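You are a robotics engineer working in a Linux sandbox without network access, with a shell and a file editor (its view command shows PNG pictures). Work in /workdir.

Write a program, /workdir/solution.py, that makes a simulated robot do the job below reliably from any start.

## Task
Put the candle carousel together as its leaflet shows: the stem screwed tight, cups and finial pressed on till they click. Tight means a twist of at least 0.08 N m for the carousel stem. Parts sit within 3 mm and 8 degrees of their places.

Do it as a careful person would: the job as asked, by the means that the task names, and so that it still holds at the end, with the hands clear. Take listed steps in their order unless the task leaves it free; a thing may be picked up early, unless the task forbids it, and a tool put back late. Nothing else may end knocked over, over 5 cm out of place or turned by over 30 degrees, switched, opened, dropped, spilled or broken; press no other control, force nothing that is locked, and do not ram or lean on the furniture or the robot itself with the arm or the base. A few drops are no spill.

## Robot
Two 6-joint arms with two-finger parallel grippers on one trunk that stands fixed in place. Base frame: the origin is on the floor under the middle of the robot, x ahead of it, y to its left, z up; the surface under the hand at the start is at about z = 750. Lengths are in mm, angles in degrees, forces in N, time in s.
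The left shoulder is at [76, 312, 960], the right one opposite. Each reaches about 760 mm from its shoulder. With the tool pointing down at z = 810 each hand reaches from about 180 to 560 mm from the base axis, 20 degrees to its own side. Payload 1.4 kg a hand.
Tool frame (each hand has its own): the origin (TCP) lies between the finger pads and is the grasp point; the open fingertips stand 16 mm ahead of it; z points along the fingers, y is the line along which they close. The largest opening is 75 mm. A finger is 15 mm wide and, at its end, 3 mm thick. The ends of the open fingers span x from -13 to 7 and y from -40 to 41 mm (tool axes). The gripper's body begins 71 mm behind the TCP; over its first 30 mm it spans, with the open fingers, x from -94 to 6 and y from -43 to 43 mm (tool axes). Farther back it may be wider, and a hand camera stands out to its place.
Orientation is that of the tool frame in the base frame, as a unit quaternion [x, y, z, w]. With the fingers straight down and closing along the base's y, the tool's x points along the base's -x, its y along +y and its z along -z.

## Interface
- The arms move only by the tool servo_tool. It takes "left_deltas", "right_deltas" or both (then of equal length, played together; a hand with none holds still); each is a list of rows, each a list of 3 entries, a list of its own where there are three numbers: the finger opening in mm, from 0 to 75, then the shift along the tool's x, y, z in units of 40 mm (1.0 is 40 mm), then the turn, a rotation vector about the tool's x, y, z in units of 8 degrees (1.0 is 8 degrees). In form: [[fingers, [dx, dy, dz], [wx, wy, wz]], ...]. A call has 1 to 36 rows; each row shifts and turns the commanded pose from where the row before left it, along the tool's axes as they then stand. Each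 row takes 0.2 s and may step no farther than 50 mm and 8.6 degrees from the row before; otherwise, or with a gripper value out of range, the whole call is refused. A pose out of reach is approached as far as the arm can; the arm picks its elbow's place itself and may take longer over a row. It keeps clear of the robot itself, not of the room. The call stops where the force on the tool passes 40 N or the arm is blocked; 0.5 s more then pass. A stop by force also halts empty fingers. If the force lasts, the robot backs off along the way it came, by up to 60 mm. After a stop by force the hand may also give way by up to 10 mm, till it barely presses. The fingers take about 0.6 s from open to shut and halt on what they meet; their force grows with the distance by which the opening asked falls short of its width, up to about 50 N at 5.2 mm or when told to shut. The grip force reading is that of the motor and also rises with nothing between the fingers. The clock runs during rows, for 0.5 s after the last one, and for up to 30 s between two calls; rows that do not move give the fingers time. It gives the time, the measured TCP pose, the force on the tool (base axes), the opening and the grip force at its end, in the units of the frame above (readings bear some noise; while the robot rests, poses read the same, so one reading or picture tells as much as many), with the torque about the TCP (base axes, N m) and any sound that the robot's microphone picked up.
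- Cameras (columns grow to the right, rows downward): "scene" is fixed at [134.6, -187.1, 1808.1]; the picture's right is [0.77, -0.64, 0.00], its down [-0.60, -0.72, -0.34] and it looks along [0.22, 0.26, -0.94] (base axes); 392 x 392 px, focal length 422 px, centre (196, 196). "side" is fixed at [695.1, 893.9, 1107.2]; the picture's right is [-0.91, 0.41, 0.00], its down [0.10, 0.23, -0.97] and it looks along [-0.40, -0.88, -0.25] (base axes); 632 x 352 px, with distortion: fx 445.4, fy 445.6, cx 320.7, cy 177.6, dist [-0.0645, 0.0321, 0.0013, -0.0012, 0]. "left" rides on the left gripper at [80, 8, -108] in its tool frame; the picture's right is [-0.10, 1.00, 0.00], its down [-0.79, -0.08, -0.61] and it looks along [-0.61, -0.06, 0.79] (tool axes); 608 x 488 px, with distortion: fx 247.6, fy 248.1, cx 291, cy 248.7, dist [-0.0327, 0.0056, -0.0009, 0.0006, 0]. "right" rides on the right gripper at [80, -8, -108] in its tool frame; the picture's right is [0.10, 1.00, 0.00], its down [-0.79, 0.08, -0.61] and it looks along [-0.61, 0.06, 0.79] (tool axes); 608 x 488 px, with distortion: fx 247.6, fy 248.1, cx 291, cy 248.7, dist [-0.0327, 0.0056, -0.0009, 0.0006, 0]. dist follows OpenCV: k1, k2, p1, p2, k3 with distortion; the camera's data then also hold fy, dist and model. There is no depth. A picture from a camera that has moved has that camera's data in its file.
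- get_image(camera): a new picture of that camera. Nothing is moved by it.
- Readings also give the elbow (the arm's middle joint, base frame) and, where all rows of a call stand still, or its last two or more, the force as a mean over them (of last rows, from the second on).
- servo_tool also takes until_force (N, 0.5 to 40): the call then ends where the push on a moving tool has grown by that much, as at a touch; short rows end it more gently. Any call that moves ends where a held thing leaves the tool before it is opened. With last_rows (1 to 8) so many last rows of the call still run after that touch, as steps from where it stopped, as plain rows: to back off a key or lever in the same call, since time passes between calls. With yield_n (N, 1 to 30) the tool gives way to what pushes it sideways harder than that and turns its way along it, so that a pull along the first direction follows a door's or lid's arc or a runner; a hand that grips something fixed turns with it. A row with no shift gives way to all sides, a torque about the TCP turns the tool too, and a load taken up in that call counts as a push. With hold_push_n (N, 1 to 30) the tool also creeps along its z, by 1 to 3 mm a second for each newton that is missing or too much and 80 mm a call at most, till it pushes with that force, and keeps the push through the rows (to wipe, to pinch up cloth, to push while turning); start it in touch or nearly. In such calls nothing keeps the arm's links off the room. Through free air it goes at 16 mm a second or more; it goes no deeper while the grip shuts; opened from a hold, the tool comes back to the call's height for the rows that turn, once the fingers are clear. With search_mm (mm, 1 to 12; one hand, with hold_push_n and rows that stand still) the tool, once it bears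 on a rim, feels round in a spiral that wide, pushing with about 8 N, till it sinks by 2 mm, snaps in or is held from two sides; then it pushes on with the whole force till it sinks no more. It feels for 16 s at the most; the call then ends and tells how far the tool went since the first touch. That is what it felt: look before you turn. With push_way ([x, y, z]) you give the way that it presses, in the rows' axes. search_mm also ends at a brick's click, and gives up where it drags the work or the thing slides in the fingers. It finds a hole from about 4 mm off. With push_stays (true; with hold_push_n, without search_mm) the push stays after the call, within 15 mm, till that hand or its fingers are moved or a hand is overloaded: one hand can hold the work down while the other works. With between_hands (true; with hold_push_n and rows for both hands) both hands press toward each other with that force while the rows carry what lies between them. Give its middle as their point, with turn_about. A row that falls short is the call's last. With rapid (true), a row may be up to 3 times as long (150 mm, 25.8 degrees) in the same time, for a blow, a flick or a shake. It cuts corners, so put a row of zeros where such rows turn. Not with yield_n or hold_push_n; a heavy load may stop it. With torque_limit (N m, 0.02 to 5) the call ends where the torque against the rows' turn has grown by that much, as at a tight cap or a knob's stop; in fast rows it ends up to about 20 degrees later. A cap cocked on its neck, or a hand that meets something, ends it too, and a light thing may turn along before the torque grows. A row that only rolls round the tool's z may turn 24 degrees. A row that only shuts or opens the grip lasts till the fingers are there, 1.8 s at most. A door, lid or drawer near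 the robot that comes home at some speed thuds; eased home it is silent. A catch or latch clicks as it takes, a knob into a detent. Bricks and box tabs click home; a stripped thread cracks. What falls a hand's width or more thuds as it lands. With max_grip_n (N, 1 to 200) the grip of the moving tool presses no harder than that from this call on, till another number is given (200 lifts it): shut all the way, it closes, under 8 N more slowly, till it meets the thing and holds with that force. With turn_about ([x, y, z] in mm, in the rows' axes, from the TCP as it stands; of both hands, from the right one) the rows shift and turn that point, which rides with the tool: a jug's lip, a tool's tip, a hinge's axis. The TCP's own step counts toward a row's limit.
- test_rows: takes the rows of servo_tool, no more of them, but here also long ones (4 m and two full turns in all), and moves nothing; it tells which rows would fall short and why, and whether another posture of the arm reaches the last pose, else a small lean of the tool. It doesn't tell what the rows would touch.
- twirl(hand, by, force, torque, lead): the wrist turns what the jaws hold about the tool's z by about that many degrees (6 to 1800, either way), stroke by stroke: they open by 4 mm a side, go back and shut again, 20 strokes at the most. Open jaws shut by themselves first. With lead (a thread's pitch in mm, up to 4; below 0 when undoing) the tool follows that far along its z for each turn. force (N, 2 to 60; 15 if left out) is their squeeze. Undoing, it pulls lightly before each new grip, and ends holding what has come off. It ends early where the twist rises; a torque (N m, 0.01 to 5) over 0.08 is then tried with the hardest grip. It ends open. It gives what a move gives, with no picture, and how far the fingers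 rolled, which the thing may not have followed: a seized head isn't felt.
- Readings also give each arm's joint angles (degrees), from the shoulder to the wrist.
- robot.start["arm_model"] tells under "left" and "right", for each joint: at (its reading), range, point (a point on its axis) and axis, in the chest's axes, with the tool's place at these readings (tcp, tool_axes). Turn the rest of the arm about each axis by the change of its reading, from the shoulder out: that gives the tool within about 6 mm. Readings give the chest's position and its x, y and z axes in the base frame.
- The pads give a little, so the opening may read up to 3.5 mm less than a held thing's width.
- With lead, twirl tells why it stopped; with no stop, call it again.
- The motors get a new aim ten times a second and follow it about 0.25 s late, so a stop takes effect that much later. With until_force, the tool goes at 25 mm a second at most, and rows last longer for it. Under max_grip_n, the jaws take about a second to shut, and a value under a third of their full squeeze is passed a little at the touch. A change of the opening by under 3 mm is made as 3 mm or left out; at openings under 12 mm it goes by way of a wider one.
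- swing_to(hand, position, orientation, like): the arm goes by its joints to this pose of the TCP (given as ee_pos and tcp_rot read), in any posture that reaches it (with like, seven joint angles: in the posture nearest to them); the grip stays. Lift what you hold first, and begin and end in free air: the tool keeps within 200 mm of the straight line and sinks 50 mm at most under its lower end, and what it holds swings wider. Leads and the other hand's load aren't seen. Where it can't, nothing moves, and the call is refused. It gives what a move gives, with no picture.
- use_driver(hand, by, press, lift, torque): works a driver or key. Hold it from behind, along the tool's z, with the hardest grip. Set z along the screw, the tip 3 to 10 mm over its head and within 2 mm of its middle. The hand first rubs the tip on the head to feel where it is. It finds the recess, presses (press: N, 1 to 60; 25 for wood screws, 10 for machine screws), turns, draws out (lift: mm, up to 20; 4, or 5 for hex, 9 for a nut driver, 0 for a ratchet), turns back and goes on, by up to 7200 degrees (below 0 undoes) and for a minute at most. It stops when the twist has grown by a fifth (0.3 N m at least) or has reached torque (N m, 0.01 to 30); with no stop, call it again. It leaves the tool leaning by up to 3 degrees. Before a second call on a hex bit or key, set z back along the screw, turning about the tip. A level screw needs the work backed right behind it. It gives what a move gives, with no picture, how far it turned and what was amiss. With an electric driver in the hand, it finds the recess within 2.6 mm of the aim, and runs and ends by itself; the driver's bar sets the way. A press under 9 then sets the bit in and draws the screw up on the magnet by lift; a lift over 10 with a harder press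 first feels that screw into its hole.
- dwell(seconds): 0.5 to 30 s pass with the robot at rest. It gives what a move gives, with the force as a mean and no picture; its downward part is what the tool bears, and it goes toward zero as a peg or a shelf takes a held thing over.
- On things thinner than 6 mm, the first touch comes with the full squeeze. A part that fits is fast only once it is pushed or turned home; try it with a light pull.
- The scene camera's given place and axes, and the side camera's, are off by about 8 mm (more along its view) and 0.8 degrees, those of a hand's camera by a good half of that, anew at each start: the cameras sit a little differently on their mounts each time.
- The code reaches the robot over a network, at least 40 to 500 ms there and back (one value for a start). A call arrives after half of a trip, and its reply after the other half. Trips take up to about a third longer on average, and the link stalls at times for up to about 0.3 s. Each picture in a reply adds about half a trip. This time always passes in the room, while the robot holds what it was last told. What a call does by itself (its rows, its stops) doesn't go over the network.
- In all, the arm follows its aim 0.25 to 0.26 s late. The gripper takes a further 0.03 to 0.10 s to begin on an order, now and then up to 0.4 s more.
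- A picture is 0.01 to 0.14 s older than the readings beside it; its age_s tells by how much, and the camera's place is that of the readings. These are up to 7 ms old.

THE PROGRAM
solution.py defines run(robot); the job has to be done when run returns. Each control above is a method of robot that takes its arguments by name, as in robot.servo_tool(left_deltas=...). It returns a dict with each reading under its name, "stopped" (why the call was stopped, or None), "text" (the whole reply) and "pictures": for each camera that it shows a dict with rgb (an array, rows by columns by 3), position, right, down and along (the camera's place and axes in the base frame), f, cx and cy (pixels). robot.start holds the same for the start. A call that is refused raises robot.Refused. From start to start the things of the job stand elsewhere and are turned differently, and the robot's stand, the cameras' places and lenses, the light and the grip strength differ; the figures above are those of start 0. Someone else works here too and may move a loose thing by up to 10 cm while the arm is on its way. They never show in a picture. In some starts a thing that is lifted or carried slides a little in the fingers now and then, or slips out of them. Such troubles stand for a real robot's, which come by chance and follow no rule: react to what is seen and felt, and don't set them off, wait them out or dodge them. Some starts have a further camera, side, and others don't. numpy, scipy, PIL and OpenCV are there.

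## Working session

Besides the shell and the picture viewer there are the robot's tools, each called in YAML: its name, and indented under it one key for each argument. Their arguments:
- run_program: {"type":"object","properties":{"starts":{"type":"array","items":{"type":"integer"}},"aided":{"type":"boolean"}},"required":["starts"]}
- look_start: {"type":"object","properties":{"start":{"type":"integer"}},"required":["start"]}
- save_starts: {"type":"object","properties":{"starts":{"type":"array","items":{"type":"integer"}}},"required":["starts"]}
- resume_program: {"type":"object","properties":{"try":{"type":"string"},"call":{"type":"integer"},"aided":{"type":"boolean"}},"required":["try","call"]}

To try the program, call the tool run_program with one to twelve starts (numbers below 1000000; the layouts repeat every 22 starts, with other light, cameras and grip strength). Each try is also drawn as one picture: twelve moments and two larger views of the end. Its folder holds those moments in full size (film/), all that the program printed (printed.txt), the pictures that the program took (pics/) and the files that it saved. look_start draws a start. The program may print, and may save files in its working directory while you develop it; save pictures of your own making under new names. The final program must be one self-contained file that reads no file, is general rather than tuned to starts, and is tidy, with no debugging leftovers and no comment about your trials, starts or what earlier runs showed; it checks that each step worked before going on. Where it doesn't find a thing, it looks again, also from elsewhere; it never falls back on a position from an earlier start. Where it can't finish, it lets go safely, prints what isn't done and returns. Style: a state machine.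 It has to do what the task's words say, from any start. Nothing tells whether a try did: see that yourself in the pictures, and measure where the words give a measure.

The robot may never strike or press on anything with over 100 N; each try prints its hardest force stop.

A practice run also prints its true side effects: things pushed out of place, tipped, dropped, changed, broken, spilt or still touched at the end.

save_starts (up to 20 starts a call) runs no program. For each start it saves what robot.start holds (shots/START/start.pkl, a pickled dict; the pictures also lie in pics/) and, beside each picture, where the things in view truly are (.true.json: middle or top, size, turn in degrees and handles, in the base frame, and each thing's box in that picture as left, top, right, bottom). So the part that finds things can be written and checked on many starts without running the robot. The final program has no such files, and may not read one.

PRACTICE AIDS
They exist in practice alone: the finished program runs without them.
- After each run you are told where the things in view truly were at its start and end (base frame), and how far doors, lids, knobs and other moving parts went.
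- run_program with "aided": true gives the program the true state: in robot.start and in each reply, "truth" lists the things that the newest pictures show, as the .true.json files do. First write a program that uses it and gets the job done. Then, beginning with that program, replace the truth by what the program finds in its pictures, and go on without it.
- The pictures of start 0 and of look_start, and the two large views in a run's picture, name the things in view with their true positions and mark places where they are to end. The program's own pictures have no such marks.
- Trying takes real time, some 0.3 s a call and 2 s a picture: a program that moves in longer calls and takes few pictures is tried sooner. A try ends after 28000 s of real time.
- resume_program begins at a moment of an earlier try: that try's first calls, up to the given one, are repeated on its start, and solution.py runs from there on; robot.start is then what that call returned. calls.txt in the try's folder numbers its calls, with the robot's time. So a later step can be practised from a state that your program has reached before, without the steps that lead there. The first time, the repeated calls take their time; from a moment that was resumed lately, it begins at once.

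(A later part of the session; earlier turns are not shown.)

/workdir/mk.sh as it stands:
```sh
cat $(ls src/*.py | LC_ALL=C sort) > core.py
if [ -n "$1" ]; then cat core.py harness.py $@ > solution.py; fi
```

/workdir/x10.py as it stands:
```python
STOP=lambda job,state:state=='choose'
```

```bash
cd /workdir; sed -n 300,610p src/h_job.py
```

```text
    def choose(self):
        """Takes the leaflet's next kind of part, its farthest free seat, and the part that is easiest to bring."""
        if not self.todo:
            return 'review'
        kind, bound = self.todo[0].kind, 300
        self.step = max((step for step in self.todo if step.kind is kind), key=lambda step: self.scene.plinth[0, :3] @ step.seat)
        for thing in sorted((thing for thing in self.scene.loose if thing.kind is kind), key=lambda thing: thing.tilt):
            route = self.planner.route(thing, self.seat, bound)
            if route:
                self.thing, (self.move, self.site, bound) = thing, route
        if bound == 300:
            raise Trouble('no way to bring a ' + kind.name)
        self.arm, self.turned, self.tries['entry'] = self.move.arm, None, 0
        note(self, 'choose', kind.name, self.thing.middle.round(), round(self.thing.tilt), desc(self.move), 'seat' if self.site.aimed else self.site.pose[:3, 3].round(), round(bound))
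        return 'sight'

    def sight(self):
        """Looks closely at the part and its neighbours, which may have been moved, and plans the grasp by that."""
        arm, scene, middle = self.arm, self.scene, self.thing.middle
        self.park(arm.partner)
        if not self.peer(arm, apply(self.thing.pose, self.thing.kind.points[::12]), steep, without=self.thing):
            raise Trouble('no place to look from')
        view, self.hint = arm.look(), middle
        self.anchor(view)
        for thing in sorted(scene.loose, key=lambda thing: length(thing.middle - middle)):
            others, points = scene.screens(thing), apply(thing.pose, thing.kind.points[::8])
            if thing is self.thing or length(thing.middle - middle) < 130 and (view.shows(points) & view.reaches(points, others)).mean() > 0.7:
                fit = thing.kind.fit([view], thing.pose, others, 4, True)
                note(self, ' sight', thing.kind.name, round(fit.merit, 2), twist_between(thing.pose, fit.pose).round(1), views=[view] if thing is self.thing else None, part=fit.pose)
                if fit.merit > 0.5:
                    thing.pose = fit.pose
                elif fit.merit < 0.3 or thing is self.thing:
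                    scene.loose.remove(thing)
        if self.missing:
            return 'search'
        move, self.views = self.planner.move(self.thing, Site(self.thing.pose), self.site, [arm]), [view]
        self.move = move or self.move
        return 'grasp' if move else 'choose'

    def grasp(self):
        """Comes over the part, sees it once more, goes down, grips it and lifts it."""
        arm, thing, kind, point = self.arm, self.thing, self.thing.kind, self.move.hold.point
        arm.opening = kind.opening
        self.travel(arm, shifted(self.move.pick, 30 * Z))
        view = arm.look()
        fit = kind.fit([view], thing.pose, self.scene.screens(thing), 2.5, True)
        note(self, ' above', round(fit.merit, 2), twist_between(thing.pose, fit.pose).round(1), views=[view], part=fit.pose)
        if fit.merit < 0.35:
            self.scene.loose.remove(thing)
            self.lift(30)
            return 'search'
        fit = kind.fit(self.views + [view], fit.pose, self.scene.screens(thing))
        tools = self.move.hold.tools(fit.pose, np.arange(0, 360, 1))
        pick, thing.pose = tools[np.argmax((tools[:, :3, :3] * self.move.pick[:3, :3]).sum(axis=(1, 2)))], fit.pose
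        arm.slide(arm.over(pick, 8), step=8)
        miss = arm.settle(point, apply(pick, point), 1.4)
        self.close(thing.pose)
        note(self, 'grip', round(miss, 1), arm.width, arm.reply[arm.side + '_gripper_force'])
        self.scene.loose.remove(thing)
        arm.weight = kind.weight
        self.lift(32)
        return 'carry'

    def carry(self):
        """Brings the held part over its site; if that cannot be done, over a free place on the table."""
        arm, thing, planner = self.arm, self.thing, self.planner
        hold, obstacles = Hold(self.held, self.move.hold.point), self.scene.obstacles()
        sites = [self.seat if self.site.aimed else self.site] * (self.tries['entry'] < 8)
        sites += [site._replace(pose=shifted(site.pose, rise * Z))
                  for rise in (0, 10, 25) for tilt in thing.kind.rests for site in planner.stages(thing, tilt)]
        for site in sites:
            place = planner.stance(arm, thing.kind, planner.stances(arm, hold, site), site, obstacles)[1]
            if place is not None:
                break
        else:
            raise Trouble('no place to put the ' + thing.kind.name)
        self.site, self.move = site, self.move._replace(hold=hold, place=place)
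        entry = self.step.entry * site.aimed
        self.park(arm.partner)
        self.travel(arm, arm.over(shifted(place, entry * Z), 16))
        return 'watch' if site.aimed else 'lay'

    def lay(self):
        """Puts the part down on the table, to take it again in a better way."""
        arm, thing, at = self.arm, self.thing, self.site.pose
        self.see_held([arm.look()])
        if self.slid():
            return 'carry'
        point, place = self.move.hold.point, self.aligned(self.move.place, at[:3, 3], at[:3, 2])
        arm.slide(arm.over(place, 8), step=8)
        for _ in range(12):
            before = arm.tool[2, 3]
            arm.lower(point, 4, free=False)
            if before - arm.tool[2, 3] < 1.2 and arm.tool[2, 3] < place[2, 3] + 4:
                break
        note(self, 'laid', round(self.merit, 2), twist_between(at, arm.tool @ self.held).round(1))
        self.let_go(thing.kind.opening)
        tilt = min(thing.kind.rests, key=lambda rest: abs(rest - angle_between(at[:3, 2], Z)))
        thing.pose = thing.kind.resting(apply(arm.tool @ self.held, thing.kind.middle), TABLE_Z, tilt, bearing(at[:3, 2]))
        self.scene.loose.append(thing)
        self.lift(40)
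        return 'choose'

    # ---- fitting it

    def watch(self):
        """Has the other hand look at the seat from across the working hand's line of sight."""
        arm, step, site = self.arm, self.step, self.site
        seat = site.pose[:3, 3]
        postures = [arm.errors.joints(spun(self.move.place, seat, -angle, rise))
                    for angle, rise in ((0, step.entry + 6), (0, 0), (site.sweep / 2, 0), (site.sweep, 0))]
        own = unit(seat + step.entry * Z - arm.errors.camera(postures[0])[:3, 3])
        across = lambda sights: 10 * (sights @ own) ** 2 + 10 * (sights[:, 2] + 0.45) ** 2
        points = ring(seat, step.kind.width / 2 + 3, (step.entry - 3, step.entry + 15))
        self.watched = self.peer(arm.partner, points, across, partner_postures=postures + [arm.links])
        self.calibration.loosen('plinth', 1, 0.7)
        return 'aim'

    def aim(self):
        """Brings the part upright and right over its seat."""
        arm, entry = self.arm, self.step.entry
        for _ in range(5):
            miss = self.gauge('hover')
            if self.slid() or self.tries['entry'] >= 8:
                return 'carry'
            goal = self.aligned(self.move.place, self.target + entry * Z)
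            off = twist_between(arm.tool @ self.held, arm.over(goal, np.clip(miss[2] - entry, 6, 16)) @ self.held)
            if length(off[:3]) < 8 and length(off[3:5]) < 2.5 and miss[2] > entry + 2.5:
                break
            arm.slide(arm.over(goal, 11), step=5)
        return 'enter'

    def enter(self):
        """Lowers the part onto its pin or into its socket, and rubs it in."""
        arm, step, point = self.arm, self.step, self.held[:3, 3]
        goal, self.tries['entry'] = self.target + step.entry * Z, self.tries['entry'] + 1
        above = lambda: apply(arm.tool, point)[2] - goal[2]
        error = arm.trim(point, goal, 0.4)
        if above() > 9:
            arm.lower(point, above() - 6)
            error = arm.trim(point, goal, 0.4)
        note(self, 'trim', round(error, 2), apply(arm.tool, point) - self.target)
        for _ in range(4):
            if above() > 1.8:
                arm.lower(point, above() + 3, free=False)
        miss = ORIGIN
        for down, rub in ((4, 1.5), (6, 3)):
            arm.push(self.held[:3, 3], down, rub * (0.5 if step.kind is STEMS else 1), -rub / 2 * unit(miss * [1, 1, 0]))
            miss = self.gauge('landed')
            if arm.clicked or miss[2] < step.entry - 1 and length(miss[:2]) < 2.5:
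                return step.finish
            if length(miss[:2]) > 1.8:
                break
        arm.relax()
        self.lift(step.entry - miss[2] + 11)
        return 'aim'

    def sink(self):
        """Lowers a part that fits loosely all the way."""
        arm = self.arm
        for rub in (0, 1, 2):
            arm.slide(self.aligned(arm.tool, self.target - 3 * Z), step=3, free=False)
            arm.push(self.held[:3, 3], 3, rub)
            if self.gauge('sunk')[2] < 2:
                break
        return 'release'

    def press(self):
        """Presses harder and harder till the part clicks."""
        arm, point, force = self.arm, self.held[:3, 3], 6
        while not arm.clicked and force < 32:
            force += 4
            reply = arm.push(point, force, 1.5 * (force > 20))
            note(self, 'press', force, apply(arm.tool, point) - self.target, reply[arm.side + '_wrist_force'], reply.get('heard'))
            if apply(arm.tool, point)[2] < self.target[2] - 0.4 * force - 3:
                break
        for eased in (force / 2, 2):
            arm.push(point, eased)
        if not arm.clicked:
            raise Trouble('the ' + self.step.kind.name + ' does not click')
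        return 'release'

    def turn(self):
        """One stroke of the screwing. The stem is tight once it takes the plinth along."""
        arm, self.turned = self.arm, self.turned or 0
        arm.weight, part = -4, STROKE if self.turned < THREAD - 2 * STROKE else STROKE // 3
        for _ in range(STROKE // part):
            start, foot, before = arm.tool, apply(arm.tool, self.held[:3, 3]), self.scene.plinth
            reply = arm.steer([arm.errors.joints(spun(start, foot, -angle)) for angle in range(4, part + 1, 4)], stride=12, free=False)
            self.turned += part
            self.calibration.loosen('plinth', 3, 8)
            view, _ = self.register(arm.partner if self.watched else arm, Thing(STEMS, arm.tool @ self.held).shapes, range(0, -part - 1, -5))
            followed = -twist_between(before, self.scene.plinth)[5]
            note(self, 'turned', self.turned, round(view.match, 2), view.moved.round(1), reply[arm.side + '_ft_torque'][2], views=[view], part=arm.tool @ self.held)
            if (followed > 6 or self.turned > 1.5 * THREAD) and self.gauge('tight')[2] < 1.5:
                return 'release'
        self.let_go(STEMS.opening + 6)
        begin = self.begin()
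        arm.steer([arm.errors.joints(spun(begin, self.scene.plinth[:3, 3], -angle, 1)) for angle in range(STROKE - 6, -1, -6)], stride=20)
        return 'regrip'

    def begin(self):
        """The tool's pose at the beginning of a stroke."""
        foot = self.scene.plinth[:3, 3] + 4 * max(1 - self.turned / THREAD, 0) * Z
        return shifted(self.move.place, foot - self.site.pose[:3, 3])

    def regrip(self):
        """Takes hold of the stem again for the next stroke."""
        arm, hold = self.arm, self.move.hold
        stem = Thing(STEMS, pose(4 * max(1 - self.turned / THREAD, 0) * Z))
        self.scene.fitted.append(stem)
        try:
            if length(self.begin()[:3, 3] - arm.tool[:3, 3]) > 12:
                arm.opening = STEMS.opening + 6
                self.travel(arm, arm.over(self.begin(), 6))
            self.calibration.loosen('plinth', 0.7, 0.5)
            view, seen = self.register(arm)
        finally:
            self.scene.fitted.remove(stem)
        if seen is None:
            self.turned = None
            raise Trouble('the stem is not on the plinth')
        at = view.camera @ seen @ stem.pose
        arm.settle(hold.point, apply(at, apply(inverse(hold.held), hold.point) * Z), 1.3)
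        self.close(at)
        return 'turn'

    def release(self):
        """Lets go of the fitted part and draws the hand away."""
        arm, kind = self.arm, self.step.kind
        at = inverse(self.scene.plinth) @ arm.tool @ self.held
        self.scene.fitted.append(Thing(kind, pose(self.step.seat, swing(at[:3, 2], Z) @ at[:3, :3]), self.step))
        self.turned = None
        self.let_go(kind.opening)
        self.lift(35)
        return 'inspect' if self.step.finish == 'sink' else 'choose'

    def check(self, thing, views):
        """Whether a fitted part sits in its place, as far as the views can tell."""
        at, kind = self.scene.plinth @ thing.pose, thing.kind
        others = [(shape, self.scene.plinth @ local) for shape, local in self.scene.assembly if local is not thing.pose]
        fit = Fit(views, kind.members, at, [1.5, 1.5, 3, 3, 3, 8 if kind is WHEELS else 0.01], others=others)
        off = twist_between(at, fit.pose)
        note(self, 'check', kind.name, round(fit.merit, 2), len(fit.hits), off.round(1), views=views, part=fit.pose)
        if len(fit.hits) > 20 and (fit.merit < 0.3 or length(off[:3]) > 4 or length(off[3:5]) > 8):
            self.scene.fitted.remove(thing)
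            self.hint = at[:3, 3] * [1, 1, 0] + PLINTH_Z * Z
        elif kind is WHEELS:
            thing.pose = thing.pose @ pose(axes=turn(Z * off[5]))

    def inspect(self):
        """Sees whether the part has stayed on its seat."""
        self.check(self.scene.fitted[-1], self.registered())
        return 'search'

    # ---- ending

    def review(self):
        """Looks the finished carousel over from both sides, and takes the hands away."""
        views = []
        for arm in self.arms:
            self.park(arm.partner)
            if self.peer(arm, ring(self.scene.plinth[:3, 3], 75, (20, 140)), along(-arm.sign * 45, 35)):
                view, seen = self.register(arm)
                views += [view] * (seen is not None)
        for thing in [thing for thing in self.scene.fitted if views and thing.step.finish == 'sink']:
            self.check(thing, views)
        for arm in self.arms:
            self.park(arm)
        return 'search' if self.todo else None

    def recover(self):
        """Takes the strain off the arms, and goes on by what the hand now has."""
        arm, self.scene.floor = self.arm, TABLE_Z
        arm.weight = 0
        for each in self.arms:
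            each.relax()
        if self.scene.sheet is None:
            return 'survey'
        if self.holding and arm.clicked:
            return 'release'
        if self.move:
            self.move.hold.cost += 4
        if self.holding and self.turned is None:
            self.tries['entry'] += 2
            arm.weight = self.thing.kind.weight
            self.lift(25)
            return 'carry'
        if arm.laden is not None:
            self.hint = arm.tool[:3, 3] * [1, 1, 0] + BOARD_Z * Z
        arm.laden = None
        arm.grip(max(arm.width, self.thing.kind.opening if self.thing else 0))
        self.lift(40 if arm.tool[2, 3] < 960 else 0)
        return 'search' if self.turned is None else 'regrip'

    def give_up(self):
        """Puts down what the hand has, and takes the hands away."""
        if self.holding and self.turned is None:
            self.tries['entry'] = 8
            self.carry()
            self.lay()
        if self.arm.laden is not None:
            self.let_go(self.thing.kind.opening)
            self.lift(40)
        for arm in self.arms:
            self.park(arm)
```

```bash
cd /workdir; sh mk.sh aid.py x10.py; python -c "import solution"; cat sv.py; cat lg.py; cat off.py; cat t25.py; cat dbg.py; cat t43.py
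```

```text
from dbg import *
import glob,sys
KIND={'carousel candle':CANDLES,'carousel stem':STEMS,'candle cup':CUPS,'wooden fir tree':TREES,'vane wheel':WHEELS,'finial':FINIALS}
def load(run):
    d=sorted(glob.glob(f'runs/{run}'))[0]; L=pickle.load(open(d+'/log.pkl','rb'))[0]
    files=[f for f in sorted(glob.glob(d+'/pics/*.png'),key=lambda f:int(f.split('/')[-1].split('_')[0])) if '/000_' not in f]
    V=[]
    for p,cam,hands in L['views']:
        v=View({**p,'rgb':cv2.imread(files[p['k']])[...,::-1]},cam); v.hands=[(hand_at(sd,round(w)),m) for sd,w,m in hands]; V.append(v)
    return V,L
if __name__=='__main__':
    V,L=load(sys.argv[1])
    mont([cv2.resize(v.picture['rgb'][::-1,::-1,::-1],(486,390)) for v in V],'v1.png',4)
    for t in L['truth']: print(t['name'],t['centre'],t.get('yaw'),t.get('tilt'),t.get('size'))
    print(L['plinth'])
from dbg import *
import glob
KN={k.name:k for k in (STEMS,CUPS,TREES,CANDLES,WHEELS,FINIALS)}
class Log:
    def __init__(s,run):
        s.d=sorted(glob.glob(f'runs/{run}*'))[0]; s.L=pickle.load(open(s.d+'/log.pkl','rb')); s.files=[f for f in sorted(glob.glob(s.d+'/pics/*.png'),key=lambda f:int(f.split('/')[-1].split('_')[0])) if '/000_' not in f]
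        s.notes={e[0]:e for e in s.L if isinstance(e,tuple)}; s.snaps=[e for e in s.L if isinstance(e,dict)]
    def view(s,p,cam,hands):
        v=View({**p,'rgb':cv2.imread(s.files[p['k']])[...,::-1]},cam); v.hands=[(hand_at(sd,round(w)),m) for sd,w,m in hands]; return v
    def get(s,n):
        _,tag,V,kind,part,plinth,fitted=s.notes[n]
        class C: pass
        C.plinth=plinth; S=Scene(C); S.fitted=[Thing(KN[k],p) for k,p in fitted]
        return [s.view(*v) for v in V],KN[kind],part,S
    def show(s,ns,out='v1.png',size=300,cols=4,half=None,all=True):
        ims=[]
        for n in ns:
            V,K,part,S=s.get(n)
            for v in V:
                c=v.project(apply(part,K.middle*0.5))[0]
                im=draw(v,Thing(K,part).shapes+(S.shapes() if all else []),half=half or 45*250/length(part[:3,3]-v.camera[:3,3]),centre=c,size=size); cv2.putText(im,str(n),(3,15),0,.5,(255,255,255),1); ims.append(im)
        mont(ims,out,cols)
from dbg import *
import json,glob
KIND={'carousel candle':CANDLES,'carousel stem':STEMS,'candle cup':CUPS,'wooden fir tree':TREES,'vane wheel':WHEELS,'finial':FINIALS}
def truths(i):
    seen={}
    for f in glob.glob(f'shots/{i}/pics/*.true.json'):
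        for t in json.load(open(f))['things']: seen[(t['name'],tuple(t['centre']))]=t
    return list(seen.values())
def offline(i,rng=None):
    s=pickle.load(open(f'shots/{i}/start.pkl','rb'))
    class R: start=s
    A=[Arm(R,h) for h in('left','right')]; A[0].partner,A[1].partner=A[1],A[0]; C=Calibration(A); S=Scene(C); T=truths(i); rng=rng or np.random.default_rng(i)
    cand=np.mean([t['centre'] for t in T if t['name']=='carousel candle'],0); stem=[t['centre'] for t in T if t['name']=='carousel stem'][0]
    S.slabs=[Slab(pose([cand[0],cand[1]-55,766]),(75,110)),Slab(pose([cand[0],cand[1],784]),(70,45)),Slab(pose([cand[0],cand[1]-55-490,766]),(75,110))]
    for t in T:
        if t['name']=='carousel plinth': C.plinth=pose(np.r_[t['centre'][:2],770],turn(Z*(t['yaw']+90)))
        if t['name'] in KIND:
            K=KIND[t['name']]; R_=turn(Z*rng.uniform(0,360))@turn(Y*t['tilt']); S.loose.append(Thing(K,pose(np.array(t['centre'])-R_[:,2]*t['size'][2]/2+Z*.3,R_)))
    return A,S,Planner(S,A)
def desc(m):
    if m is None: return 'NONE'
    f=lambda T:'%d/%d'%(bearing(T[:3,2]) if abs(T[2,2])<.999 else 0,angle_between(T[:3,2],-Z))
    return '%s c%.0f l%d a%d %s>%s'%(m.arm.side[0],m.cost,m.hold.lean,m.hold.ahead,f(m.pick),f(m.place))
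from off import *
import sys
for i in map(int,sys.argv[1:]):
    A,S,P=offline(i); t0=time.process_time(); out=[]
    steps=[(STEMS,np.zeros(3),60,0)]+[(CUPS,p,0,6) for p in STUD_PLACES]+[(TREES,p,0,0) for p in DOWEL_PLACES]+[(CANDLES,p+Z*13,0,0) for p in STUD_PLACES]+[(WHEELS,Z*111,0,0),(FINIALS,Z*133,0,6)]
    for K,p,sweep,press in steps:
        goal=Site(S.plinth@pose(p),30,sweep,press); th=min([t for t in S.loose if t.kind is K],key=lambda t:t.tilt)
        m=P.move(th,Site(th.pose),goal); txt=desc(m)
        if m is None or m.cost>45:
            m=min([P.move(th,Site(K.resting([330,y],750,0,0)),goal) for y in(-60,60)],key=lambda m:m.cost if m else 999); txt+=' relay '+desc(m)
        out.append(K.name[:4]+(' T%d '%th.tilt if th.tilt>5 else ' ')+txt); S.loose.remove(th); S.fitted.append(Thing(K,pose(p)))
    print(i,S.plinth[:2,3],round(time.process_time()-t0,1),'s |',' | '.join(out))
from core import *
from mont import mont
import pickle,time
np.set_printoptions(precision=2,suppress=True,linewidth=200)
def readcam(p): return pose(p['position'],Rotation.from_matrix(np.array([p['right'],p['down'],p['along']]).T).as_matrix())
def draw(view,placed,half=None,scale=None,size=450,centre=None):
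    O=[(s,view.outline(s,a,placed)) for s,a in placed]; O=[(s,o) for s,o in O if o is not None]
    if not O: return np.zeros((size,size,3),np.uint8)
    uv=np.vstack([o[2] for _,o in O]); c=(uv.min(0)+uv.max(0))/2 if centre is None else np.array(centre)
    half=half or max(np.ptp(uv,axis=0).max()/2+10,20); k=size/(2*half)
    M=np.array([[-k,0,size/2+k*c[0]],[0,-k,size/2+k*c[1]]])
    im=cv2.warpAffine((255*(view.rgb/255)**0.8).astype(np.uint8)[...,::-1].copy(),M,(size,size),flags=cv2.INTER_CUBIC)
    for s,(P,N,uv,ac,sc) in O:
        off,cl=view.edges(uv,ac,s.colour,2)
        for q,o,w in zip(uv,off,cl):
            cv2.circle(im,tuple(int(v) for v in np.round((M@np.r_[q,1])*16)),18,(0,255,0) if w>.25 and abs(o)<1 else (255,0,255),-1,cv2.LINE_AA,4)
    return im
from sv import *
def detect(V,L):
    class C: plinth=L['plinth']
    S=Scene(C); S.fixtures=find_fixtures(V)
    F=Finder(S,V); out=[]
    for K,n in ((STEMS,1),(WHEELS,1),(TREES,2),(CANDLES,4),(CUPS,4),(FINIALS,1)):
        T=F.find(K,n+1,0.1)
        for t in T[n:]: S.loose.remove(t)
        out+=[(K,t,t) for t in T[:n]]+[(K,None,t) for t in T[n:]]+[(K,None,None)]*(n-len(T))
    return S,out
if __name__=='__main__':
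  for s in sys.argv[1:]:
    V,L=load(f'029_start{s}' if '_' not in s else s); t0=time.time(); S,out=detect(V,L); o=[]
    sh=np.median([min((th.middle-t['centre'] for t in L['truth'] if KIND.get(t['name']) is K),key=length) for K,th,f in out if th],0)
    for K,th,f in out:
        if th is None: o.append('(%s)'%(f and '%.2f'%f.merit)); continue
        t=min((t for t in L['truth'] if KIND.get(t['name']) is K),key=lambda t:length(th.middle-t['centre']))
        o.append('%s %.2f d%d%s'%(K.name[:2],f.merit,length((th.middle-t['centre']-sh)[:2]),' T%d/%d'%(th.tilt,t['tilt']) if t['tilt'] or th.tilt>9 else ''))
    print(s,' '.join(o),round(time.time()-t0),flush=True)
    pickle.dump(([(t.kind.name,t.pose) for t in S.loose],[a for _,a in S.fixtures],S.plinth),open(f'det{s}.pkl','wb'))
```

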